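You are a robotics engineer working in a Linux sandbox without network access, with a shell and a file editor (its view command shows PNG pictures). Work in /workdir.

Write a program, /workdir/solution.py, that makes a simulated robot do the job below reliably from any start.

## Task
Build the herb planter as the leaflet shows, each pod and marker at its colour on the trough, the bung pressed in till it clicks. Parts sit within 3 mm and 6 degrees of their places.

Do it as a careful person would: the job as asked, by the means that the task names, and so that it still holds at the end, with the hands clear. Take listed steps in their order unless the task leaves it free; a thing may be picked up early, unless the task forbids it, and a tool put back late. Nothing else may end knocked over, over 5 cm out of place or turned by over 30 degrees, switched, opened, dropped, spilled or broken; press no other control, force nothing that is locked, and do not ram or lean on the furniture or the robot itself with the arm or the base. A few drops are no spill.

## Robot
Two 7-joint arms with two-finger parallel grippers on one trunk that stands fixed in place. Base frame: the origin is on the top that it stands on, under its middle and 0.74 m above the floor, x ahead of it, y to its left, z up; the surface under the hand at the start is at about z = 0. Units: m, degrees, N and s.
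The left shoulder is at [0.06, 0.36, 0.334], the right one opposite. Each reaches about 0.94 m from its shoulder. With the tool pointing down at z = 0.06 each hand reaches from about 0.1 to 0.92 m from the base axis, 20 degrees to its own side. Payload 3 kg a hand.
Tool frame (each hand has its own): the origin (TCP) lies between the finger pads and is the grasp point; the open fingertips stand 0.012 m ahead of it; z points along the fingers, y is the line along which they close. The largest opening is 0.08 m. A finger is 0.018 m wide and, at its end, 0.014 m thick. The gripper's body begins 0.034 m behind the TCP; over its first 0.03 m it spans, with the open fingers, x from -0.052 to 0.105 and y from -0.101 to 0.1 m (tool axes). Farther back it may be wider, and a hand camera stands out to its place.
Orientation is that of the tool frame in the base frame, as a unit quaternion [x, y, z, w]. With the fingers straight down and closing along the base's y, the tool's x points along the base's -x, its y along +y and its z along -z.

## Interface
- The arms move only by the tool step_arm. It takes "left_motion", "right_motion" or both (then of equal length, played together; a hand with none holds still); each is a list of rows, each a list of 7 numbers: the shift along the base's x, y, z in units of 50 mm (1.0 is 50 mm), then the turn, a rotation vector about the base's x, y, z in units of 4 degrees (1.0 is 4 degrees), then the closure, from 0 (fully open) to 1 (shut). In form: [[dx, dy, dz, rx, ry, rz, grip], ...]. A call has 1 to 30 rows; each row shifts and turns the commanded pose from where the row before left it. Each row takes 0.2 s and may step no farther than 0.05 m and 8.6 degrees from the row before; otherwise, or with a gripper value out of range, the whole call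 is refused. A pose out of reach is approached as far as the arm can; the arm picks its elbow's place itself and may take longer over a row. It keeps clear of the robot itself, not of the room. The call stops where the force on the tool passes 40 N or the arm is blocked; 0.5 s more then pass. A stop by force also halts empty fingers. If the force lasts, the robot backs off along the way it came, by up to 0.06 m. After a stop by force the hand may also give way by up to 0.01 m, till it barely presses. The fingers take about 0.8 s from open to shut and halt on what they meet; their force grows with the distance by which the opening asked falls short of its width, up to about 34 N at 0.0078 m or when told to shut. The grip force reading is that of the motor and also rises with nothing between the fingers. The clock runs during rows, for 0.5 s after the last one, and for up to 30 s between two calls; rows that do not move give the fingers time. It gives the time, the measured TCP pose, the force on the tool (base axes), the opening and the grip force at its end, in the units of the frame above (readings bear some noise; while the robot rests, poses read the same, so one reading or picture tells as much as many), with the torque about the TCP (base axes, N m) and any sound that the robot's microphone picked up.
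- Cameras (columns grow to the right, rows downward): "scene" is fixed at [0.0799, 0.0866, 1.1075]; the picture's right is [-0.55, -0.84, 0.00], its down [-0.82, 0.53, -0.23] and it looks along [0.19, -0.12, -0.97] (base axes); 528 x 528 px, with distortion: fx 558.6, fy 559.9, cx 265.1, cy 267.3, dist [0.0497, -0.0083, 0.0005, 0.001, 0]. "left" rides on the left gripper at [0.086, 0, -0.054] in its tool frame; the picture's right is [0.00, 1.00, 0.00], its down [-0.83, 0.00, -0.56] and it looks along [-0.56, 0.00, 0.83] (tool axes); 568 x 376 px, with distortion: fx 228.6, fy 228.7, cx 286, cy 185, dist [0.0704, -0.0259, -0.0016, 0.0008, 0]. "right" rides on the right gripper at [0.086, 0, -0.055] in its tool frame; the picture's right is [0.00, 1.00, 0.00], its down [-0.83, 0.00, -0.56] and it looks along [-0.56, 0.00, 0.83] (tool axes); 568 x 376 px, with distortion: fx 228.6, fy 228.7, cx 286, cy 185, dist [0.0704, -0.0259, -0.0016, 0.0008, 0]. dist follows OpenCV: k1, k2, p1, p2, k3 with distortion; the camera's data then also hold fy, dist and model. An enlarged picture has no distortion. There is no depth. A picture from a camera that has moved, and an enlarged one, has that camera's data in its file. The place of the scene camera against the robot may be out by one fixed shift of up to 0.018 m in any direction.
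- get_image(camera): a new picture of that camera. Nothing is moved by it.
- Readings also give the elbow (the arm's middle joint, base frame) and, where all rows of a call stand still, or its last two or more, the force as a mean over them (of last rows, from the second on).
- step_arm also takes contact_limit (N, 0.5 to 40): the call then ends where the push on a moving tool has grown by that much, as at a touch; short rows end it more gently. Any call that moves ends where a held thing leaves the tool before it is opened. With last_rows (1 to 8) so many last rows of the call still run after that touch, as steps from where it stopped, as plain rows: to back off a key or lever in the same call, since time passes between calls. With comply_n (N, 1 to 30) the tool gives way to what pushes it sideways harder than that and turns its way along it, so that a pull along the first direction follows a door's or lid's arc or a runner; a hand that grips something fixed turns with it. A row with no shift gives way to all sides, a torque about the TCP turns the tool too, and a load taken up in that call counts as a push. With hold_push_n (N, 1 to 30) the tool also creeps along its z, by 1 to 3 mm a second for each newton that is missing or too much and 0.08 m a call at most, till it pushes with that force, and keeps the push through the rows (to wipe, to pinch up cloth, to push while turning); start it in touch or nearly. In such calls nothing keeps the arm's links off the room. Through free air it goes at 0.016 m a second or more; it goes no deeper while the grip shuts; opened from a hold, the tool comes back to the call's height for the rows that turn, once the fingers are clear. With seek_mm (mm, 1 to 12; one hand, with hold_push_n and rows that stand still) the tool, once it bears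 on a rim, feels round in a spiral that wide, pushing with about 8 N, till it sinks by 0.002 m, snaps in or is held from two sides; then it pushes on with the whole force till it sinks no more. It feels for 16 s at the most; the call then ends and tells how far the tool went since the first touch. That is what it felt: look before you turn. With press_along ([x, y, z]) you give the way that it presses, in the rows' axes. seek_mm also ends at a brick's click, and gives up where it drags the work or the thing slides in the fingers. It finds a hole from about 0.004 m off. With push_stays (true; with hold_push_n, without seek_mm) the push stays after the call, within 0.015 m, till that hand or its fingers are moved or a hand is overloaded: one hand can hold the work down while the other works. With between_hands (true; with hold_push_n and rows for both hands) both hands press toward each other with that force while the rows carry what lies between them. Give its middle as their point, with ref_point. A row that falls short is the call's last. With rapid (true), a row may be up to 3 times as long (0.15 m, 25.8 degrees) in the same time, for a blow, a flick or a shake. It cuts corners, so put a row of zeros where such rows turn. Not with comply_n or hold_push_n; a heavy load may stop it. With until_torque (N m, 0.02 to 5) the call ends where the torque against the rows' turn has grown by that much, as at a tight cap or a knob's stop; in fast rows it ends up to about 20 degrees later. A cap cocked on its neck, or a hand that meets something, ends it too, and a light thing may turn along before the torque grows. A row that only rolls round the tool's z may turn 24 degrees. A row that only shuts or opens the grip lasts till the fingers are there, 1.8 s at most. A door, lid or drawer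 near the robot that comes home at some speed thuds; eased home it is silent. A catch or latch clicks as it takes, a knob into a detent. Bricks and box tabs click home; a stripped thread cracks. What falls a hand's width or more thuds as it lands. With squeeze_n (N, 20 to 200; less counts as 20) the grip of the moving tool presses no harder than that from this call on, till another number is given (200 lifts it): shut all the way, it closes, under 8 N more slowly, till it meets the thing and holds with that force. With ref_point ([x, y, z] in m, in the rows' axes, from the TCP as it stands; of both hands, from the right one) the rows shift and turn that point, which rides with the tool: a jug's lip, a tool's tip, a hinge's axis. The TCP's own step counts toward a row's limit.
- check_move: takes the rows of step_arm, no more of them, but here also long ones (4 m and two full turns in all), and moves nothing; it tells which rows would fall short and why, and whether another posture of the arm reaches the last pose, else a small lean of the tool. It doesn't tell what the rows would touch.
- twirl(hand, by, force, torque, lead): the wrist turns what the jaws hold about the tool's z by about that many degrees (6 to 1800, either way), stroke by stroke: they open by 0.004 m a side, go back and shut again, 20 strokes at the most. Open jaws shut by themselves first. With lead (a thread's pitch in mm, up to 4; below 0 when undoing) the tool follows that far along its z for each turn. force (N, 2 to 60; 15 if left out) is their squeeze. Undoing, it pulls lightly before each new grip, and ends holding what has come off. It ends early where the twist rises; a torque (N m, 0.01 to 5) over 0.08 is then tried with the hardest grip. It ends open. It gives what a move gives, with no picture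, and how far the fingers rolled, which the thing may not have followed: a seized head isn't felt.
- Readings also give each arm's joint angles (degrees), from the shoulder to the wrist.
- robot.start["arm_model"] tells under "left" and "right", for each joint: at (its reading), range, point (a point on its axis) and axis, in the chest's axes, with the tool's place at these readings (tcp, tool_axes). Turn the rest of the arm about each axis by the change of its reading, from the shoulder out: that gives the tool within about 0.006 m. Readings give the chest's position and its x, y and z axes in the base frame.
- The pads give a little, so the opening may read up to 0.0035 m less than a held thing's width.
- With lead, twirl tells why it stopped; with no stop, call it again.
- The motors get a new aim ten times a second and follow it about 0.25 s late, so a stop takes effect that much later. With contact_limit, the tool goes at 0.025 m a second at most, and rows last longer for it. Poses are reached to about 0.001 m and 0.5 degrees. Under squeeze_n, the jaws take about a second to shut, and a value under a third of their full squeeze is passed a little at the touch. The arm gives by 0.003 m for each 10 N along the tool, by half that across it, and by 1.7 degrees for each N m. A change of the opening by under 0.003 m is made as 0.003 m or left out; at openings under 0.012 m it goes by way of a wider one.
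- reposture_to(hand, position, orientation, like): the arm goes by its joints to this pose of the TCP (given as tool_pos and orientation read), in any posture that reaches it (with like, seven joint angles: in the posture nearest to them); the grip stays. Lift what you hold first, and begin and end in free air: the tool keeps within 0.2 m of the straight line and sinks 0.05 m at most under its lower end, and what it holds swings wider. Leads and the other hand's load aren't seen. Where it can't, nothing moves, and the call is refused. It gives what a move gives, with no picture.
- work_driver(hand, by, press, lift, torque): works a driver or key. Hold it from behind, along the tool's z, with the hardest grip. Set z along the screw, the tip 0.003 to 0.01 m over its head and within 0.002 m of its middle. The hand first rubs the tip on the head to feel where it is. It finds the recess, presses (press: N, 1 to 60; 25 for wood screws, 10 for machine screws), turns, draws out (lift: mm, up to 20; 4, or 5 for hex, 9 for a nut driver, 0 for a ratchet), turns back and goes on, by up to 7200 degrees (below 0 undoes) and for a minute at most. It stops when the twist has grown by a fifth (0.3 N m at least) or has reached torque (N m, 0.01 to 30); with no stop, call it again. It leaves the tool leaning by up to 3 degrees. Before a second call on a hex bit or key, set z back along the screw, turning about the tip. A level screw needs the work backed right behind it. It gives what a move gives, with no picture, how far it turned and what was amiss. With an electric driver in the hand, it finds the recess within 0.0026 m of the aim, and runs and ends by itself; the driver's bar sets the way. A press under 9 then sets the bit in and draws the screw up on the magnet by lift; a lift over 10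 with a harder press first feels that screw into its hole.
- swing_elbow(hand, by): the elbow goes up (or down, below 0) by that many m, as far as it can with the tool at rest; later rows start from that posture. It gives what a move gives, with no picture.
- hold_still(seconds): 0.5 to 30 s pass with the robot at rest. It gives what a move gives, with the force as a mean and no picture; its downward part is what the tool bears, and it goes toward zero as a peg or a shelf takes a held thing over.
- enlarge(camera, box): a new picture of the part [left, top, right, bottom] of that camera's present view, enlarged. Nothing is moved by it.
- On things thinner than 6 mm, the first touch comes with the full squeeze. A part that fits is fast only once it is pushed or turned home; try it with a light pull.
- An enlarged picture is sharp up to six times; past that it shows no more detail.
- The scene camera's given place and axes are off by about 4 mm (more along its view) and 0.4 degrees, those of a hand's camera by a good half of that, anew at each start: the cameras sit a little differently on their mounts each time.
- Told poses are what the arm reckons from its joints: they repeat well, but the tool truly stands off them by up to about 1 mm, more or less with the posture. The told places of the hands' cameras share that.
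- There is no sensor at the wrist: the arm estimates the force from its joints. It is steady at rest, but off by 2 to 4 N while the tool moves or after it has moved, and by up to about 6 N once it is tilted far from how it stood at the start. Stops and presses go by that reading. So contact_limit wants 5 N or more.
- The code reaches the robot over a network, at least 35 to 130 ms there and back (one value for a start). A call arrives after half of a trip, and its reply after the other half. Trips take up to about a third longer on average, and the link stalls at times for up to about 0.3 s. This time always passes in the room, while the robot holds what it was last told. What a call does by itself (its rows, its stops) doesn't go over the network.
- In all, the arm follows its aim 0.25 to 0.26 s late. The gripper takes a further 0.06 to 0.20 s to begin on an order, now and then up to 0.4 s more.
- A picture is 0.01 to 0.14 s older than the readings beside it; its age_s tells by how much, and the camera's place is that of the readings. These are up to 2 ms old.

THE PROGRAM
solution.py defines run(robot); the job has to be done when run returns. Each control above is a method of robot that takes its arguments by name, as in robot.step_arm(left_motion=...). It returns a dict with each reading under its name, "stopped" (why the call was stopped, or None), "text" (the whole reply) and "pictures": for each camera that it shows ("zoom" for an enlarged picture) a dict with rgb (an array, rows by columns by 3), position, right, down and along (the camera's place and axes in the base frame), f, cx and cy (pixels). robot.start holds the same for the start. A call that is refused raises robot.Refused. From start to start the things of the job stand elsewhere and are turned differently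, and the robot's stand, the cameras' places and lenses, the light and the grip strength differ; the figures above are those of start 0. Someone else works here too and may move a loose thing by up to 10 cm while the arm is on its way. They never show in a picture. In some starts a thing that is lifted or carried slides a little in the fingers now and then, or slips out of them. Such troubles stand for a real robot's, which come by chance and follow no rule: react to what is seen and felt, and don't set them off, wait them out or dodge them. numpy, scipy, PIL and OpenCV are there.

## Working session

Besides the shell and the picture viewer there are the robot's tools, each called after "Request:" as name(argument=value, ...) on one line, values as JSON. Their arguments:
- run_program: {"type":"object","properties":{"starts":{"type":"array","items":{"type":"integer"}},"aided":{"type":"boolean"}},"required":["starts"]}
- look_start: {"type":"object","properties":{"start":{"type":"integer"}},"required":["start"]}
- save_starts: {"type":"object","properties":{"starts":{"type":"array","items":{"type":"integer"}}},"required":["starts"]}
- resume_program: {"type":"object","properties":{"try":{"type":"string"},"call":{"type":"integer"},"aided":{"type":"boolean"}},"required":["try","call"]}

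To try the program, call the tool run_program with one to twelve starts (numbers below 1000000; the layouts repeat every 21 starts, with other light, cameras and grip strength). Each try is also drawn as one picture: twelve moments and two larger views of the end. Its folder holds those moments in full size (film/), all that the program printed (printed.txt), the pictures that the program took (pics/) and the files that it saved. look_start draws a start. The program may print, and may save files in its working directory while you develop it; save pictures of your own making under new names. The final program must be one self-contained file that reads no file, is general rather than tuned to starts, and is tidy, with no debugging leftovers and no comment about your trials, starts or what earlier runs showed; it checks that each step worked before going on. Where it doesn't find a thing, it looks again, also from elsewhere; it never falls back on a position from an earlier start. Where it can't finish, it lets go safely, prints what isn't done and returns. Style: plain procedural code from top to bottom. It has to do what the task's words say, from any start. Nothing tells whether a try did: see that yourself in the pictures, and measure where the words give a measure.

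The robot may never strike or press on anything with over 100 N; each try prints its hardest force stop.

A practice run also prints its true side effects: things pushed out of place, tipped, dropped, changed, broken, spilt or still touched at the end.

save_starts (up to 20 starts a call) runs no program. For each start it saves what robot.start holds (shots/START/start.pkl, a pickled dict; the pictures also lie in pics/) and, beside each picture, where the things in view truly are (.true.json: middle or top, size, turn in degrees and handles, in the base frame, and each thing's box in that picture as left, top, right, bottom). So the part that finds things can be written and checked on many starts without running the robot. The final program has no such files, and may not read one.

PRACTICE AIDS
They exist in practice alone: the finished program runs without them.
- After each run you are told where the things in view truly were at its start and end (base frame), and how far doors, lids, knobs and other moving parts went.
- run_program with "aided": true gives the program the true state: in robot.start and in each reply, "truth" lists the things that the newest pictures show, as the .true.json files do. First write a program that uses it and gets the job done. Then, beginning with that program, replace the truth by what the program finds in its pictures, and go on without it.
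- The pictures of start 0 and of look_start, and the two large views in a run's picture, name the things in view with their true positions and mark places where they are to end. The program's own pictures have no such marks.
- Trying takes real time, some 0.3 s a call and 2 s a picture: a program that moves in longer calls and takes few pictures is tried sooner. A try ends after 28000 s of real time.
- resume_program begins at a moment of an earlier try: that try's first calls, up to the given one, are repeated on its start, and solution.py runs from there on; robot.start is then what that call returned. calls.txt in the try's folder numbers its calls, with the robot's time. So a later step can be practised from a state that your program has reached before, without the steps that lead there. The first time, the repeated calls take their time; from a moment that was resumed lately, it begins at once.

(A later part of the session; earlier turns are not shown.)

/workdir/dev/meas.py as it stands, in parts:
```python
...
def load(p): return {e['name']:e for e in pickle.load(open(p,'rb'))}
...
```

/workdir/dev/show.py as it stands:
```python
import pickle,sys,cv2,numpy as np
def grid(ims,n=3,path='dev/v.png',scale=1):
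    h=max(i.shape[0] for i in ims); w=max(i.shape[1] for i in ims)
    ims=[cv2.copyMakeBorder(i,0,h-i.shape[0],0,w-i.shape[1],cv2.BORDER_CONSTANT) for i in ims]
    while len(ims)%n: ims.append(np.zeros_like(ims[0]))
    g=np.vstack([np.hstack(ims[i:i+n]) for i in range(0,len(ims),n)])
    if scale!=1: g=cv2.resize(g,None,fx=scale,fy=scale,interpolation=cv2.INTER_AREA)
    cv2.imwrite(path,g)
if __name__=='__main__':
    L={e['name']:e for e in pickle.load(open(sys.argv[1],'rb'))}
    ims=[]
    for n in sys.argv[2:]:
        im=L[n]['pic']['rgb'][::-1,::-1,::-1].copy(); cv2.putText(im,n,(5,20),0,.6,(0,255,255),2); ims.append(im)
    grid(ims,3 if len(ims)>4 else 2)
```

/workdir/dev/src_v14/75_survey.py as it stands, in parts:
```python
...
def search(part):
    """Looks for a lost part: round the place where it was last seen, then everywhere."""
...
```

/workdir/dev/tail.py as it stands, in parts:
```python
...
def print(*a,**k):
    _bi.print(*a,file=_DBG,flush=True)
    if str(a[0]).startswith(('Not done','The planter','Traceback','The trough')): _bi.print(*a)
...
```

```bash
cd /workdir && python3 - <<'P'
import glob,pickle
from PIL import Image
z=sorted(glob.glob('runs/093_start237/pics/*zoom*.png'))
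print(len(z),z[144:155])
L=pickle.load(open('runs/093_start237/log.pkl','rb'))
k=0
for n,t,_ in L['events']:
    if n in (148,154):
        k+=1
        if k<16: print(n,[l for l in t.splitlines() if l.startswith(('t:','right','stopped','heard','the '))],'\n')
P
cat dev/lib.py | head -60
```

```text
207 ['runs/093_start237/pics/548_zoom.png', 'runs/093_start237/pics/549_zoom.png', 'runs/093_start237/pics/551_zoom.png', 'runs/093_start237/pics/552_zoom.png', 'runs/093_start237/pics/561_zoom.png', 'runs/093_start237/pics/562_zoom.png', 'runs/093_start237/pics/564_zoom.png', 'runs/093_start237/pics/565_zoom.png', 'runs/093_start237/pics/567_zoom.png', 'runs/093_start237/pics/568_zoom.png', 'runs/093_start237/pics/593_zoom.png']
148 ['t: 1075.0', 'right_tool_pos: [0.2523, -0.0557, 0.0906]', 'right_orientation: [0.724, -0.689, 0.006, 0.006]', 'right_contact_force: [-1.3, -1.2, 3.1]', 'right_moment: [0.03, -0.14, 0.03]', 'right_opening: 0.0266', 'right_gripper_force: 38.3', 'right_joint angles: [-12.6, 5.6, 65.8, 162.1, -19.6, 17.3, -20.9]', 'right_elbow: [0.1398, -0.3009, 0.6451]', "right joints allow a turn about the tool's z of: [140.0, -220.0]", "stopped in row 9 (right hand): the force on the tool changed by as much as was asked; the commanded pose now lies on the row's line, as far along as the tool got"] 

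148 ['t: 1076.8', 'right_tool_pos: [0.2524, -0.0555, 0.0908]', 'right_orientation: [0.725, -0.689, 0.006, 0.006]', 'right_contact_force: [-2.0, -1.4, 3.8]', 'right_mean force: [-2.97, -4.58, 10.17]', 'right_moment: [0.0, -0.18, 0.06]', 'right_opening: 0.0266', 'right_gripper_force: 38.5', 'right_joint angles: [-12.6, 5.6, 65.8, 162.0, -19.6, 17.3, -21.0]', 'right_elbow: [0.1398, -0.3009, 0.6451]', "right joints allow a turn about the tool's z of: [140.0, -220.0]", 'stopped in row 6 (right hand): the force on the tool passed its limit at 46 N (the readings are from after the stop); the commanded pose is now the measured one'] 

148 ['t: 1078.0', 'right_tool_pos: [0.2524, -0.0555, 0.0908]', 'right_orientation: [0.724, -0.69, 0.006, 0.005]', 'right_contact_force: [-1.7, -1.5, 3.6]', 'right_moment: [0.0, -0.15, 0.03]', 'right_opening: 0.0266', 'right_gripper_force: 39.1', 'right_joint angles: [-12.6, 5.6, 65.8, 162.0, -19.6, 17.3, -21.0]', 'right_elbow: [0.1398, -0.3009, 0.6451]', "right joints allow a turn about the tool's z of: [140.0, -220.0]", "stopped in row 3 (right hand): the force on the tool changed by as much as was asked; the commanded pose now lies on the row's line, as far along as the tool got"] 

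148 ['t: 1079.0', 'right_tool_pos: [0.2525, -0.0554, 0.0908]', 'right_orientation: [0.724, -0.69, 0.006, 0.005]', 'right_contact_force: [-2.3, -1.5, 3.9]', 'right_mean force: [-4.73, -6.17, 14.49]', 'right_moment: [0.04, -0.11, -0.02]', 'right_opening: 0.0266', 'right_gripper_force: 38.7', 'right_joint angles: [-12.7, 5.6, 65.9, 162.0, -19.5, 17.3, -21.1]', 'right_elbow: [0.1398, -0.3009, 0.6451]', "right joints allow a turn about the tool's z of: [140.0, -220.0]", "stopped in row 2 (right hand): the force on the tool changed by as much as was asked; the commanded pose now lies on the row's line, as far along as the tool got"] 

148 ['t: 1080.3', 'right_tool_pos: [0.2525, -0.0554, 0.0908]', 'right_orientation: [0.724, -0.69, 0.006, 0.005]', 'right_contact_force: [-1.9, -1.8, 4.3]', 'right_moment: [0.02, -0.17, 0.01]', 'right_opening: 0.0266', 'right_gripper_force: 38.4', 'right_joint angles: [-12.6, 5.6, 65.8, 162.0, -19.5, 17.3, -21.0]', 'right_elbow: [0.139, -0.301, 0.645]', "right joints allow a turn about the tool's z of: [140.0, -220.0]", "stopped in row 3 (right hand): the force on the tool changed by as much as was asked; the commanded pose now lies on the row's line, as far along as the tool got"] 

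148 ['t: 1082.2', 'right_tool_pos: [0.2521, -0.0555, 0.1309]', 'right_orientation: [0.724, -0.69, 0.006, 0.005]', 'right_contact_force: [-0.5, -1.1, 0.6]', 'right_moment: [0.06, 0.08, -0.06]', 'right_opening: 0.0266', 'right_gripper_force: 38.5', 'right_joint angles: [-1.4, -13.8, 65.8, 161.9, 27.3, 27.3, -53.9]', 'right_elbow: [0.0189, -0.284, 0.649]', "right joints allow a turn about the tool's z of: [200.0, -170.0]"] 

148 ['t: 1083.4', 'right_tool_pos: [0.253, -0.0556, 0.1234]', 'right_orientation: [0.725, -0.689, 0.006, 0.005]', 'right_contact_force: [-1.5, -0.5, 1.3]', 'right_moment: [0.0, -0.06, 0.03]', 'right_opening: 0.0266', 'right_gripper_force: 38.9', 'right_joint angles: [6.2, -8.4, 55.7, 162.5, 16.1, 23.9, -46.2]', 'right_elbow: [0.0529, -0.2919, 0.653]'] 

148 ['t: 1084.3', 'right_tool_pos: [0.253, -0.0557, 0.1234]', 'right_orientation: [0.725, -0.689, 0.005, 0.001]', 'right_contact_force: [-1.6, -0.5, 1.5]', 'right_mean force: [-1.57, -0.58, 1.57]', 'right_moment: [0.02, -0.04, 0.03]', 'right_opening: 0.0266', 'right_gripper_force: 38.6', 'right_joint angles: [6.4, -8.5, 55.6, 162.9, 16.7, 23.2, -46.5]', 'right_elbow: [0.0521, -0.2922, 0.653]', "right joints allow a turn about the tool's z of: [200.0, -170.0]"] 

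154 ['t: 1093.3', 'right_tool_pos: [0.2516, -0.0556, 0.0905]', 'right_orientation: [0.725, -0.689, 0.01, 0.001]', 'right_contact_force: [-0.1, -1.0, 2.6]', 'right_moment: [-0.03, 0.11, 0.03]', 'right_opening: 0.0266', 'right_gripper_force: 38.3', 'right_joint angles: [-1.3, 3.7, 56.0, 162.6, -15.2, 16.3, -23.6]', 'right_elbow: [0.1278, -0.293, 0.6459]', "right joints allow a turn about the tool's z of: [140.0, -220.0]", 'stopped in row 9 (right hand): the force on the tool passed its limit at 58 N (the readings are from after the stop); the commanded pose is now the measured one'] 

154 ['t: 1095.1', 'right_tool_pos: [0.2518, -0.0557, 0.0903]', 'right_orientation: [0.725, -0.689, 0.01, 0.001]', 'right_contact_force: [-4.0, -5.8, 13.4]', 'right_mean force: [-2.99, -5.62, 12.8]', 'right_moment: [-0.03, 0.18, 0.01]', 'right_opening: 0.0266', 'right_gripper_force: 38.6', 'right_joint angles: [-1.3, 3.8, 55.9, 162.5, -15.7, 16.3, -23.3]', 'right_elbow: [0.129, -0.2928, 0.6461]', "right joints allow a turn about the tool's z of: [140.0, -220.0]"] 

154 ['t: 1096.3', 'right_tool_pos: [0.252, -0.0557, 0.0903]', 'right_orientation: [0.724, -0.69, 0.01, 0.002]', 'right_contact_force: [-0.1, -1.9, 3.5]', 'right_moment: [-0.04, 0.1, 0.07]', 'right_opening: 0.0266', 'right_gripper_force: 39.1', 'right_joint angles: [-1.3, 3.8, 55.9, 162.5, -15.6, 16.3, -23.3]', 'right_elbow: [0.129, -0.2928, 0.6461]', "right joints allow a turn about the tool's z of: [140.0, -220.0]", "stopped in row 3 (right hand): the force on the tool changed by as much as was asked; the commanded pose now lies on the row's line, as far along as the tool got"] 

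154 ['t: 1103.3', 'right_tool_pos: [0.2515, -0.0563, 0.0847]', 'right_orientation: [0.722, -0.691, 0.012, 0.012]', 'right_contact_force: [-3.6, -2.7, 8.8]', 'right_mean force: [-1.08, -1.51, 10.74]', 'right_moment: [-0.11, -0.02, -0.09]', 'right_opening: 0.0266', 'right_gripper_force: 38.8', 'right_joint angles: [0.1, 6.1, 53.2, 161.6, -20.7, 17.3, -19.4]', 'right_elbow: [0.142, -0.2938, 0.6429]', "right joints allow a turn about the tool's z of: [140.0, -220.0]", 'the right tool went since the first touch: [-0.0006, -0.0007, -0.0059]', 'heard: snap', 'stopped in row 3 (right hand): the force on the tool passed its limit at 80 N (the readings are from after the stop); the commanded pose is now the measured one'] 

154 ['t: 1104.2', 'right_tool_pos: [0.2511, -0.0564, 0.0847]', 'right_orientation: [0.722, -0.691, 0.011, 0.011]', 'right_contact_force: [-2.0, -2.1, 2.3]', 'right_moment: [0.02, 0.1, -0.05]', 'right_opening: 0.0266', 'right_gripper_force: 38.6', 'right_joint angles: [0.1, 6.0, 53.3, 161.6, -20.6, 17.2, -19.4]', 'right_elbow: [0.142, -0.2938, 0.6429]', "right joints allow a turn about the tool's z of: [140.0, -220.0]", "stopped in row 1 (right hand): the force on the tool changed by as much as was asked; the commanded pose now lies on the row's line, as far along as the tool got"] 

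154 ['t: 1105.0', 'right_tool_pos: [0.2511, -0.0564, 0.0847]', 'right_orientation: [0.722, -0.691, 0.011, 0.011]', 'right_contact_force: [-2.0, -2.7, 2.3]', 'right_moment: [0.04, 0.1, 0.02]', 'right_opening: 0.0266', 'right_gripper_force: 38.4', 'right_joint angles: [0.1, 6.0, 53.2, 161.6, -20.6, 17.2, -19.4]', 'right_elbow: [0.142, -0.2938, 0.6429]', "right joints allow a turn about the tool's z of: [140.0, -220.0]"] 

154 ['t: 1106.9', 'right_tool_pos: [0.2512, -0.0563, 0.0848]', 'right_orientation: [0.722, -0.691, 0.011, 0.011]', 'right_contact_force: [-0.1, -1.5, 2.2]', 'right_mean force: [-0.38, -1.77, 2.05]', 'right_moment: [0.03, 0.09, -0.02]', 'right_opening: 0.0365', 'right_gripper_force: 0.1', 'right_joint angles: [0.0, 6.0, 53.3, 161.6, -20.5, 17.2, -19.5]', 'right_elbow: [0.142, -0.2938, 0.6429]', "right joints allow a turn about the tool's z of: [140.0, -220.0]"] 

import glob,pickle,sys,time
sys.path.insert(0,'/workdir/dev')
from show import grid
for _f in sorted(glob.glob('/workdir/src/*.py')): exec(compile(open(_f).read(),_f,'exec'))
np.set_printoptions(precision=2,suppress=True,linewidth=170)
STARTS=[0,1,3,4,5,6,8,9,11,12,14,17]
def reset():
    now.clear(); now['colour cast']={h:np.zeros(2) for h in HANDS}; now['parts']=[]; now['camera fix']={h:np.eye(4) for h in HANDS}
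    now['ruled out']=[]; now.update(trough=None,fixtures=[],held={h:None for h in HANDS},missed={h:[] for h in HANDS})
def prep(v):
    v['smooth']=cv2.GaussianBlur(np.float32(v['rgb']),(0,0),0.7); return v
def survey_of(s):
    V,t=pickle.load(open(f'/workdir/runs/012_start{s}/survey.pkl','rb'))
    return [prep(v) for p in V for v in p],t
def kind_of(n):
    for a,b in (('basil','green'),('thyme','purple'),('chives','yellow')):
        if a in n: return n.replace(a,b)
    return n.split()[-1]
def draw(v,items,hiders=(),flip=True,scale=1):
    im=cv2.resize(v['rgb'][:,:,::-1].copy(),None,fx=scale,fy=scale,interpolation=cv2.INTER_CUBIC)
    for kind,pose in items:
        eye=camera_of(v)[:3,3]; P,T,N,C=outline(kind,pose,eye)
        P=P[(P-eye)@camera_of(v)[:3,2]>10]
        if len(P): P=P[~hidden(list(hiders)+hand_solids(v['tool'],v['opening']),eye,P)]
        for a in (project(v,P)+.5)*scale-.5:
            if abs(a).max()<5000: cv2.circle(im,(int(a[0]*16),int(a[1]*16)),14,(255,0,255),-1,cv2.LINE_AA,4)
    return im[::-1,::-1].copy() if flip else im
def pv(p): return np.concatenate([p[:3,3],[angle(p[:3,2],UP),heading(p[:3,0])]])
def load_run(d):
    d=d if d.startswith('runs') else sorted(glob.glob('/workdir/runs/'+d+'*'))[0]
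    L=pickle.load(open(d+'/log.pkl','rb')); L['files']=sorted(glob.glob(d+'/pics/*_zoom.png'),key=lambda f:int(f.split('/')[-1].split('_')[0])); return L
def view_of(L,i):
    v=dict(L['views'][i]); v['rgb']=cv2.imread(L['files'][i])[:,:,::-1].copy(); v['id']=i; return prep(v)
def restore(L,e):
    reset(); now.update(pickle.loads(pickle.dumps(e['state']))); return [view_of(L,i) for i in e['views']],now['parts'][e['idx']]
def label(im,t): cv2.putText(im,t,(5,18),0,.55,(0,255,255),2); return im
import json
def plain_views(d,hands):
    """views of a non-debug run; hands: string of l/r per zoom picture"""
    fs=sorted(glob.glob(d+'/pics/*_zoom.png'),key=lambda f:int(f.split('/')[-1].split('_')[0]))
    out=[]
    for f,h in zip(fs,hands):
        if h=='-': continue
        c=json.load(open(f[:-3]+'json')); c['rgb']=cv2.imread(f)[:,:,::-1].copy()
        v=make_view({'l':'left','r':'right'}[h],c,80); v['id']=len(out); out.append(v)
    return out
```

```bash
cd /workdir && cat src/30_kin.py && cat src/70_plan.py
```

```text
# ---------------------------------------------------------------- the arms' kinematics

HANDS = ('left', 'right')
OTHER = {'left': 'right', 'right': 'left'}
SHOULDER = {'left': np.array([60.0, 360.0, 334.0]), 'right': np.array([60.0, -360.0, 334.0])}
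SIGNS = {'left': np.array([-1, 1, -1, 1, -1, 1, -1]), 'right': np.ones(7)}
JOINT_LOW = np.array([-164.0, -99, -164, 6, -164, -33, -209])
JOINT_HIGH = np.array([164.0, 99, 164, 174, 164, 179, 119])
REST = np.array([30.0, -25, -80, 110, 0, 105, -30])
FOLDED = np.array([0.0, -30, 0, 115, 0, 95, -30])
UPPER_ARM = np.array([82.5, 0, 316])
FOREARM = np.array([-82.5, 0, 384])
WRIST_TO_TCP = np.array([-88, 0, 207.1])


def link_frames(hand, joints):
    """Poses of the shoulder, upper arm, elbow, forearm, wrist and tool."""
    q = np.moveaxis(np.asarray(joints, float) * SIGNS[hand], -1, 0)
    shoulder = frame(SHOULDER[hand], rot(2, q[0]))
    upper = shoulder @ frame(axes=rot(1, q[1]) @ rot(2, q[2]))
    elbow = upper @ frame(UPPER_ARM, rot(1, q[3]))
    fore = elbow @ frame(FOREARM, rot(2, q[4]))
    wrist = fore @ frame(axes=rot(1, q[5]))
    return [shoulder, upper, elbow, fore, wrist, wrist @ frame(WRIST_TO_TCP, rot(2, q[6]))]


def tool_at(hand, joints):
    return link_frames(hand, joints)[-1]


def joint_room(joints):
    return np.minimum(joints - JOINT_LOW, JOINT_HIGH - joints).min(-1)


def postures(hand, pose, last=np.arange(-201.0, 112, 4)):
    """All postures within the joints' ranges that give a tool pose, for these angles of the last joint."""
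    q7 = np.asarray(last, float) * SIGNS[hand][6]
    axes = pose[:3, :3] @ rot(2, -q7)
    back = SHOULDER[hand] - (pose[:3, 3] - axes @ WRIST_TO_TCP)
    a, b = np.linalg.norm(UPPER_ARM), np.linalg.norm(FOREARM)
    bend = ((back ** 2).sum(1) - a * a - b * b) / (2 * a * b)
    q4 = np.degrees(np.arccos(np.clip(bend, -1, 1))) + angle(UPPER_ARM, FOREARM)
    in_elbow = -rot(1, -q4) @ UPPER_ARM - FOREARM
    in_wrist = np.einsum('nji,nj->ni', axes, back)
    sine = -in_wrist[:, 1] / in_elbow[:, 0]
    valid = (np.abs(bend) < 1) & (np.abs(sine) < 1)
    found = []
    first = np.degrees(np.arcsin(np.clip(sine, -1, 1)))
    for q5 in (first, wrapped(180 - first)):
        q6 = np.degrees(np.arctan2(np.cos(np.radians(q5)) * in_elbow[:, 0], in_elbow[:, 2])
                        - np.arctan2(in_wrist[:, 0], in_wrist[:, 2]))
        m = axes @ rot(1, -q6) @ rot(2, -q5) @ rot(1, -q4)
        for side in (1, -1):
            q1 = np.degrees(np.arctan2(side * m[:, 1, 2], side * m[:, 0, 2]))
            q2 = side * np.degrees(np.arccos(np.clip(m[:, 2, 2], -1, 1)))
            q3 = np.degrees(np.arctan2(side * m[:, 2, 1], -side * m[:, 2, 0]))
            found.append(np.stack([q1, q2, q3, q4, q5, wrapped(q6), q7], 1)[valid] * SIGNS[hand])
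    found = np.concatenate(found)
    return found[joint_room(found) > 0]


def follow(hand, joints, poses):
    """The postures that small joint steps lead to along some tool poses, or None where they can't."""
    q, track = np.array(joints, float), []
    for pose in poses:
        for _ in range(12):
            tools = tool_at(hand, q + np.vstack([np.zeros(7), np.eye(7) * 0.01]))
            miss = np.concatenate([pose[:3, 3] - tools[0, :3, 3], 4 * turn_between(tools[0], pose)])
            if np.linalg.norm(miss) < 0.3:
                break
            spin = tools[1:, :3, :3] @ tools[0, :3, :3].T
            rates = 100 * np.hstack([tools[1:, :3, 3] - tools[0, :3, 3], 4 * np.degrees(spin[:, [2, 0, 1], [1, 2, 0]])])
            free = np.clip(np.minimum(q - JOINT_LOW, JOINT_HIGH - q) / 10, 0.05, 1)[:, None] * rates
            step = free @ np.linalg.solve(rates.T @ free + 0.01 * np.eye(6), miss)
            q = q + step * min(1, 12 / np.abs(step).max())
        else:
            return None
        if joint_room(q) < 1.5:
            return None
        track.append(q)
    return np.array(track)
# ---------------------------------------------------------------- choosing how to hold a part

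# For each kind: the point between the pads, the width there, how far ahead of the TCP it lies, and a cost.
GRIPS = {
    'plate': [((x, 0, 8), 23.2, 6, 0) for x in (-33, 33)],
    'basket': [((0, 0, 51), 52, 9.5, 0), ((0, 0, 35), 41, 4, 4), ((0, 0, 12), 36.5, 4, 12)],
    'pod': [((0, 0, 57), 34.6, 8.5, 0), ((0, 0, 48), 34.6, 4, 3), ((0, 0, 14), 30, 4, 12)],
    'dome': [((0, 0, 48), 16, 7, 0), ((0, 0, 22), 59, 4, 5)],
    'marker': [((0, 0, 36), 34, 3, 0), ((0, 0, 25), 34, 3, 8)],
    'bung': [((0, 0, 15), 27.5, 6, 0)],
    'tube': [((0, 0, z), 19.6, 3, cost) for z, cost in ((74, 0), (42, 12), (12, 14))],
    'float': [((0, 0, 93), 12.5, 5, 0), ((0, 0, 50), 5, 5, 14), ((0, 0, 11), 13, 5, 12)],
    'post': [((0, 0, z), 14, 4, cost) for z, cost in ((145, 0), (100, 1), (55, 12), (15, 14))],
    'bar': [((x, 0, 6.5), 32, 6, 0) for x in (-120, 120)],
}
ENDWISE_GRIPS = {'marker': [((0, 0, 23), 45.6, 11, 20)]}
TIGHT_GRIPS = {'bung': [((0, 0, 11), 27.5, 6, 0), ((0, 0, 4), 21.2, 9, 0)]}
SPARE_OPENING = 10.0
STEEPEST = 61.0
EASY, HARD = 12, 36
HEIGHTS = np.array([0, 6, 14, 25, 40, 55, 70, 85, 100, 120, 145, 175, 210.0])


def turns_of(kind):
    """The turns about its axis after which a part is the same as before."""
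    return frame(axes=rot(2, np.arange(0, 360, 15) if is_round(kind) else [0]))


def own_gap(kind, tools, opening):
    """The room between the hand, at some poses in a part's frame, and that part. Fingers go into the plate's holes."""
    balls = PALM_BALLS if kind == 'plate' else np.vstack([PALM_BALLS, finger_balls(opening)])
    return ball_gap(solids_of(kind), tools, balls, 3)


@lru_cache(None)
def holds_of(kind):
    """The ways to hold a part: the tool's pose in the part's frame, the width and a cost."""
    holds = []
    tilts = {'plate': [0], 'bar': [0, -10, 10, -20, 20]}.get(kind, np.arange(-180, 180, 7.5))
    spins = [0] if is_round(kind) else [0, 180] if kind == 'bar' else [90, 270]
    grips = [(grip, rot(2, spin)) for grip in GRIPS[family(kind)] for spin in spins]
    grips += [(grip, rot(0, roll)) for grip in ENDWISE_GRIPS.get(family(kind), []) for roll in (-90, 90)]
    for (point, width, depth, cost), across in grips:
        for tilt in tilts:
            for side, ahead in [(side, ahead) for side in (0, -5, 5) for ahead in {depth, (depth + 11) / 2, 11}]:
                axes = across @ rot(1, tilt) @ DOWN
                tool = frame(point - axes @ [side, 0, ahead], axes)
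                blind = kind == 'bar' and point[0] * axes[0, 0] < 0
                if not blind and own_gap(kind, tool, width + 7) > 2:
                    holds.append({'tool': tool, 'width': width, 'leeway': max(0, 6 - ahead),
                                  'cost': cost + abs(side) / 2.5 + (ahead - depth) / 2})
    return holds


def fallen_bar_holds():
    """More holds for the bar, flat or on its edge: in its middle or, with the hand leaning outward, at its ends."""
    holds = []
    for end, roll, spin in product((0, 180), (0, 90, -90), (0, 180)):
        side = frame(middle_of('bar'), rot(2, end) @ rot(0, roll))
        for along, lean in [(0, 0), *product((140, 150, 158), (15, 30, 45, 58))]:
            tool = side @ frame([along, 0, 11 if roll else 2], rot(1, lean) @ rot(2, spin) @ DOWN) @ frame(-8 * UP)
            holds.append({'tool': tool, 'width': 13 if roll else 32, 'leeway': 0, 'cost': 5 + along / 9})
    return holds


def tight_holds(part, grip):
    """For a round part that stands too near to something for the usual holds: the roomiest of many random ones."""
    kind, solids, chance = part['kind'], solids_around(part), np.random.default_rng(3)
    point, width, depth, _ = grip
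    low, high = np.array([-360, -14, -180, -6, depth]), np.array([360, 14, 180, 6, 12])
    trials = chance.uniform(low, high, (40000, 5))
    for scatter in (1, 0.6, 0.4, 0.2):
        spin, roll, tilt, side, ahead = trials.T[..., None]
        axes = (rot(2, spin) @ rot(0, roll) @ rot(1, tilt) @ DOWN)[:, 0]
        holds = frame(point - side * axes[:, :, 0] - ahead * axes[:, :, 2], axes)
        usable = lean_cost(part['pose'] @ holds) < np.inf
        trials, holds, tools = trials[usable], holds[usable], part['pose'] @ holds[usable]
        room = np.min([ball_gap(solids, tools, PALM_BALLS, 10) - 2.4, ball_gap(BODY, tools, HULL_BALLS) - 26,
                       3 * ball_gap(solids, tools, finger_balls(width + SPARE_OPENING), 4) - 2,
                       3 * own_gap(kind, holds, width + 8) - 2], 0)
        roll, side, ahead = np.abs(trials[:, [1, 3, 4]]).T
        cover = np.min([9 - side, 12 - ahead, (17.5 - side - ahead) / np.sqrt(2)], 0)
        costs = roll / 2 + np.maximum(0, 6 - room) + 6 * np.maximum(0, 1 - room) + 2 * np.maximum(0, 4 - cover)
        best = np.argsort(costs)[:300]
        changes = scatter * chance.normal(0, [6, 3, 5, 2, 1], (15, len(best), 5))
        trials = np.clip(trials[best] + changes, low, high).reshape(-1, 5)
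    return [{'tool': holds[k], 'width': width, 'leeway': 0, 'cost': costs[k]} for k in best if room[k] > 0]


def lean_cost(tools):
    """Low for a hand that points down and closes level; infinite where it leans too far."""
    lean, slope = angle(tools[..., :3, 2], -UP), np.abs(90 - angle(tools[..., :3, 1], UP))
    return np.where((lean < STEEPEST) & (slope < 27), lean / 10 + (lean / 35) ** 2 + slope / 4, np.inf)


def approaches(part, poses, hold, opening, costs, watch):
    """The free ways of the hand down to a part in one of these poses, with the points to watch in view. Each is a
    cost, the part's pose, and the tool's poses at the part and above it."""
    kind, solids = part['kind'], solids_around(part)
    balls = np.vstack([PALM_BALLS, finger_balls(opening)])
    wanted = np.where(balls[:, 2] < -33, 12, np.where(balls[:, 2] > 5, 1.5, 4.5))
    loaded = np.vstack([balls, load_balls(kind, inverse(hold['tool']))])
    costs = costs + lean_cost(poses @ hold['tool'])
    poses, costs = poses[costs < np.inf], costs[costs < np.inf]
    if not len(poses):
        return []
    tools, found = poses @ hold['tool'], []
    free = (ball_gap(solids, tools, balls, 3) > 0.4) & (ball_gap(BODY, tools, finger_balls(opening)) > 20)
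    for pose, cost in zip(poses[free], costs[free]):
        tool = pose @ hold['tool']
        path = np.array([shifted(tool, height * unit(UP - tool[2, 1] * tool[:3, 1])) for height in HEIGHTS])
        gaps = distance(solids, carry(path, loaded[:, :3]), 45) - loaded[:, 3]
        above = (gaps.min(1) > 17) & ((carry(path, loaded[:, :3])[..., 2] - loaded[:, 3]).min(1) > 94)
        above &= own_gap(kind, inverse(pose) @ path, opening) >= 3
        above &= HEIGHTS >= 40
        top = above.argmax()
        gaps = gaps[:top + 1, :len(balls)].min(0)
        if not above.any() or (gaps < wanted / 5).any() or own_gap(kind, inverse(pose) @ path, opening).min() < 0.2:
            continue
        eyes = (path[[3, top]] @ MOUNT['left'])[:, :3, 3]
        unseen = np.mean([hidden(solids, eye, carry(pose, watch)) for eye in eyes])
        cramped = np.maximum(0, 1 - gaps / wanted).max()
        found.append((cost + 10 * cramped ** 2 + 16 * unseen ** 2, pose, tool, path[top]))
    return found


def stance(hand, part, ways, near):
    """Of some ways down to a part, the one that an arm takes best from a posture; None if it can take none."""
    ways = [(cost + np.sum(miss_cost(hand, np.array([tool, top]))), pose, tool, top) for cost, pose, tool, top in ways]
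    options = [(way, postures(hand, way[3], np.arange(-197.0, 108, 6))) for way in ways]
    options = [(way, joints) for way, found in options for joints in found[joint_room(found) > 6]]
    if not options:
        return None
    joints = np.array([joints for _, joints in options])
    costs = [way[0] for way, _ in options] + posture_cost(hand, joints) + np.abs(joints - near).max(1) / 70
    order = np.argsort(costs)[:150]
    solids, best = solids_around(part), None
    for k in order[arm_gap(hand, joints[order], solids, REST) > 13][:16]:
        if best and costs[k] >= best['cost']:
            break
        _, pose, tool, top = options[k][0]
        track = follow(hand, joints[k], [shifted(top, (tool - top)[:3, 3] * share) for share in (1 / 3, 2 / 3, 1)])
        if track is not None and arm_gap(hand, track, solids, REST).min() > 10:
            cost = costs[k] + max(0, posture_cost(hand, track[-1]) - posture_cost(hand, joints[k]))
            cost += max(0, 35 - self_gap(hand, track, REST).min()) / 5
            if best is None or cost < best['cost']:
                best = {'cost': cost, 'pose': pose, 'tool': tool, 'top': top, 'joints': joints[k]}
    return best


def ways_to_take(part, hold):
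    poses, watch = part['pose'] @ turns_of(part['kind']), surface_of(part['kind'])[::37]
    return approaches(part, poses, hold, hold['width'] + SPARE_OPENING, np.zeros(len(poses)), watch)


def ways_to_put(part, hold, goal):
    """Where the fingers would be in the way at its seat, a part may be let go short of it."""
    opening, ways = hold['width'] + SPARE_OPENING, []
    shorts = [short for short in (0, 2.5, 6, 12) if short < depth_of(part['kind']) / 3] if goal['step'] else [0]
    for short in shorts:
        poses = shifted(goal['poses'], short * UP)
        found = approaches(part, poses, hold, opening, goal['costs'] + 1.5 * short, goal['watch'])
        ways += found
        if len(found) > len(goal['poses']) // 3:
            break
    return ways


def cheapest(plans):
    return min(filter(None, plans), key=lambda plan: plan['cost'], default=None)


def plan_move(part, goal, holds=None):
    """The best hand, hold and stance for taking a part so that it can be put at its goal; None if there is none."""
    starts = part['pose'] @ turns_of(part['kind'])
    holds = holds_of(part['kind']) if holds is None else holds
    bounds = [hold['cost'] + lean_cost(starts @ hold['tool']).min()
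              + np.min(goal['costs'] + lean_cost(goal['poses'] @ hold['tool']), initial=np.inf) for hold in holds]
    plans = []
    for k in np.argsort(bounds):
        if bounds[k] == np.inf or len(plans) > 5 or (plans and bounds[k] + 7 > min(plan['cost'] for plan in plans)):
            break
        takes = ways_to_take(part, holds[k])
        puts = takes and ways_to_put(part, holds[k], goal)
        for hand in HANDS if puts else []:
            taking = stance(hand, part, takes, joints_of(hand))
            putting = taking and stance(hand, part, puts, taking['joints'])
            if putting:
                cost = holds[k]['cost'] + taking['cost'] + putting['cost']
                plans.append(dict(taking, part=part, hand=hand, hold=holds[k], goal=goal, cost=cost))
    return cheapest(plans)


def seat_goal(part, step):
    """A part's seat on the trough as a goal. Flat parts keep the way they face, where they can, unless the seat is
    only a spare one."""
    kind, around = part['kind'], np.radians(np.arange(0, 360, 30))
    watch = np.stack([14 * np.cos(around), 14 * np.sin(around), np.full(12, depth_of(kind) + 2)], 1)
    any_way = is_round(kind) or step['spare']
    poses = seat_pose(step) @ frame(axes=rot(2, np.arange(0, 360, 15 if any_way else 180)))
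    costs = 6.0 * (poses[:, :3, 0] @ part['pose'][:3, 0] < -0.5) * (not any_way) + EASY * step['spare']
    return {'step': step, 'poses': poses, 'costs': costs, 'watch': watch}


def room_at(part, points):
    """How far some points are from all but the ground and a part."""
    return distance(BODY + now['fixtures'][1:] + things_around(part), points, 110)


def free_spots(part, count):
    """Places on the mat or the table, well away from other things, where a part can be set down."""
    spots = [(u, v, MAT_TOP) for u in range(-360, 341, 20) for v in range(-100, 121, 20)]
    spots = carry(now['mat'], spots + [(u, v, 0) for u in range(-200, 321, 20) for v in (-185, -205)])
    room = room_at(part, spots + 15 * UP)
    merit = room - np.linalg.norm(spots - part['pose'][:3, 3], axis=1) / 12 - np.maximum(0, 260 - spots[:, 0]) / 5
    merit[room < min(span_of(part['kind']) / 2 + 15, 100)] = -np.inf
    chosen = []
    while len(chosen) < count and merit.max() > -np.inf:
        chosen.append(spots[merit.argmax()])
        merit[np.linalg.norm(spots - chosen[-1], axis=1) < 70] = -np.inf
    return chosen


@lru_cache(None)
def handy_holds(kind, tilt):
    """A few holds by which a part that rests alone at a tilt can be taken and turned toward upright."""
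    slant = tilt - min(tilt / 2, 45)
    holds = sorted(holds_of(kind), key=lambda hold: abs(angle(hold['tool'][:3, 2], -UP) - slant) / 3 + hold['cost'])
    alone = {'kind': kind, 'pose': resting(kind, tilt, 0, [500, 1000, 0])}
    return list(islice((hold for hold in holds if ways_to_take(alone, hold)), 4))


def handiness(part, tilt, yaw, spot):
    """The cost of taking a part again after it has been left on a spot."""
    before, part['pose'] = part['pose'], resting(part['kind'], tilt, yaw, spot)
    ways = [way for hold in handy_holds(part['kind'], tilt) for way in ways_to_take(part, hold)]
    stances = [stance(hand, part, ways, FOLDED) for hand in HANDS]
    part['pose'] = before
    return min([chosen['cost'] for chosen in stances if chosen] + [60]) + tilt / 8


def spot_goal(part, tilt):
    """Free spots as a goal, with a part resting there at a tilt or so near it that it settles."""
    kind, poses, costs = part['kind'], [], []
    offs = [0, 64] if kind == 'bar' else [0] if span_of(kind) > 70 else [0, -10, 10, 24] if tilt else [0, 10]
    options = []
    for spot in free_spots(part, 4):
        yaws = [yaw for yaw in range(0, 360, 30)
                if room_at(part, carry(resting(kind, tilt, yaw, spot), surface_of(kind, 11.0))).min() > 10]
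        alike = is_round(kind) and tilt % 180 == 0 and handiness(part, tilt, 0, spot)
        options += [(alike or handiness(part, tilt, yaw, spot), yaw, spot) for yaw in yaws]
    for cost, yaw, spot in sorted(options, key=lambda option: option[0])[:24]:
        for off in [off for off in offs if nearest_rest(kind, tilt + off) == tilt]:
            for spin in (90, 270) if is_round(kind) and tilt + off else (0,):
                poses.append(resting(kind, tilt + off, yaw, spot) @ frame(axes=rot(2, spin)))
                costs.append(cost + abs(off) / 4)
    return {'step': None, 'poses': np.reshape(poses, (-1, 4, 4)), 'costs': np.array(costs),
            'watch': middle_of(kind)[None]}


def resting_goals(part, tilt):
    """Where a part can be left for a while at a tilt. A marker stands only in a hole, such as those of the posts, and
    the bar may go back on its stands."""
    kind, stands = part['kind'], now['mat'] @ frame(HOLDER_PLACES['bar'][0], rot(2, np.array([0, 180])))
    if family(kind) == 'marker' and not tilt:
        return [seat_goal(part, {'kind': kind, 'place': place, 'spare': True}) for place in POST_PLACES]
    goals = [spot_goal(part, tilt)]
    if kind == 'bar' and not tilt and np.linalg.norm((part['pose'] - stands[0])[:3, 3]) > 30:
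        goals.insert(0, {'step': None, 'poses': stands, 'costs': np.zeros(2), 'watch': middle_of(kind)[None]})
    return goals


def plan_to_spot(part):
    """A move after which a part lies better: nearer to upright, or in a roomier place. The more often it has been
    shifted, the less another move is worth that leaves its tilt as it is."""
    kind, tilt_now = part['kind'], tilt_of(part['pose'])
    goals = [(tilt, goal) for tilt in RESTS[family(kind)] if tilt < tilt_now + 12 for goal in resting_goals(part, tilt)]
    holds = holds_of(kind) + (fallen_bar_holds() if kind == 'bar' else [])
    plans = [(tilt, plan_move(part, goal, holds)) for tilt, goal in goals]
    for grip in TIGHT_GRIPS.get(kind, GRIPS[family(kind)]) if is_round(kind) else []:
        if not any(plan for _, plan in plans):
            plans = [(tilt, plan_move(part, goal, tight_holds(part, grip))) for tilt, goal in goals[-1:]]
    plans = [(tilt, dict(plan, cost=plan['cost'] + 15 * part['shifts'] * (tilt > tilt_now - 12)))
             for tilt, plan in plans if plan]
    return min(plans, key=lambda entry: entry[1]['cost'] + entry[0] / 4)[1] if plans else None


def plan_to_clear(part, step):
    """A move that takes away the loose neighbour which keeps the hands from a part."""
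    loose = [other for other in now['parts']
             if other is not part and other['pose'] is not None and other['seat'] is None]
    for other in sorted(loose, key=lambda other: np.linalg.norm((other['pose'] - part['pose'])[:2, 3]))[:4]:
        pose, other['pose'] = other['pose'], None
        helps = plan_move(part, seat_goal(part, step)) or plan_to_spot(part)
        other['pose'] = pose
        plan = helps and plan_to_spot(other)
        if plan:
            return plan
    return None


def plan_step(step, parts):
    """The next move for a step: of one of these parts to its seat, or, where that is hard, one that prepares for it."""
    parts, best = sorted(parts, key=lambda part: -part['pose'][0, 3]), None
    for part in parts:
        if best is None or best['cost'] > EASY:
            best = cheapest([best, plan_move(part, seat_goal(part, step))])
    if best is None or best['cost'] > HARD:
        best = cheapest([best] + [plan_to_spot(part) for part in parts])
    return best or cheapest(plan_to_clear(part, step) for part in parts)
```

```bash
cd /workdir && export OMP_NUM_THREADS=1 OPENBLAS_NUM_THREADS=1 && cat > dev/sing.py <<'P'
import glob,pickle,re,json,numpy as np
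rows=[]
for f in sorted(glob.glob('runs/*/log.pkl'))[-110:]:
    try: E=pickle.load(open(f,'rb'))['events']
    except Exception: continue
    prev=None
    for n,t,_ in E:
        d={}
        for l in t.splitlines():
            m=re.match(r'((?:left|right)_(?:joint angles|tool_pos|elbow|opening)|t): (.*)',l)
            if m: d[m.group(1)]=json.loads(m.group(2))
        if 'left_elbow' not in d: continue
        m=re.search(r'\((\w+) hand\): the force on the tool (passed its limit at (\d+)|changed)',t)
        if prev:
            for h in ('left','right'):
                dp=1000*np.linalg.norm(np.subtract(d[h+'_tool_pos'],prev[h+'_tool_pos']))
                de=1000*np.linalg.norm(np.subtract(d[h+'_elbow'],prev[h+'_elbow']))
                mine=bool(m and m.group(1)==h)
                if dp>0.3 or mine:
                    rows.append(dict(run=f.split('/')[1],t=d['t'],h=h,q=d[h+'_joint angles'],q0=prev[h+'_joint angles'],p=d[h+'_tool_pos'],p0=prev[h+'_tool_pos'],dp=dp,de=de,force=int(m.group(3) or 1) if mine else 0,snap='snap' in t,open=d[h+'_opening']))
        prev=d
pickle.dump(rows,open('dev/sing.pkl','wb')); print(len(rows))
for r in rows:
    if r['force']>1: print(r['run'],r['t'],r['h'],r['force'],'snap' if r['snap'] else '',r['q'],r['p'],'dp %.0f de %.0f'%(r['dp'],r['de']),r['open'])
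P
time python3 dev/sing.py
```

```text
35537
042_start117 874.0 left 40 snap [18.9, 12.0, 37.5, 149.1, -18.9, 22.6, -136.4] [0.2792, -0.0159, 0.0974] dp 3 de 5 0.0
042_start120 701.7 left 40 snap [58.6, 13.7, 0.6, 142.3, -0.3, 24.1, -22.4] [0.3027, -0.0478, 0.0977] dp 4 de 4 0.0
057_start144 813.6 left 40 snap [12.1, 4.0, 45.0, 159.6, -9.7, 18.1, -22.9] [0.2538, 0.0343, 0.0972] dp 3 de 8 0.0
060_start155 940.3 right 40 snap [49.2, 18.0, 9.6, 135.2, -6.2, 27.6, -14.9] [0.3186, 0.079, 0.0977] dp 4 de 4 0.0
060_start164 931.6 right 40 snap [6.0, 11.8, 41.5, 149.9, -20.3, 23.1, 77.2] [0.3284, -0.0257, 0.0977] dp 4 de 6 0.0
060_start172 999.7 right 40  [32.6, 6.2, 23.3, 156.1, -29.8, 16.6, 84.5] [0.2682, -0.0141, 0.097] dp 15 de 19 0.0336
071_start313 360.7 left 70  [46.4, 19.2, 7.9, 132.0, -4.4, 29.6, 44.9] [0.3621, -0.0691, 0.1022] dp 2 de 2 0.0437
075_start198 1087.7 right 43 snap [13.6, 7.3, 32.5, 154.6, -11.0, 19.7, -24.2] [0.3296, -0.0553, 0.097] dp 5 de 7 0.0
075_start200 853.5 left 40 snap [35.4, 12.7, 18.8, 144.9, -10.2, 23.9, -11.4] [0.318, -0.0189, 0.0972] dp 4 de 4 0.0
093_start237 1076.8 right 46  [-12.6, 5.6, 65.8, 162.0, -19.6, 17.3, -21.0] [0.2524, -0.0555, 0.0908] dp 0 de 0 0.0266
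093_start237 1093.3 right 58  [-1.3, 3.7, 56.0, 162.6, -15.2, 16.3, -23.6] [0.2516, -0.0556, 0.0905] dp 5 de 14 0.0266
093_start237 1103.3 right 80 snap [0.1, 6.1, 53.2, 161.6, -20.7, 17.3, -19.4] [0.2515, -0.0563, 0.0847] dp 6 de 13 0.0266
real	0m6.943s
user	0m5.702s
sys	0m0.266s
```

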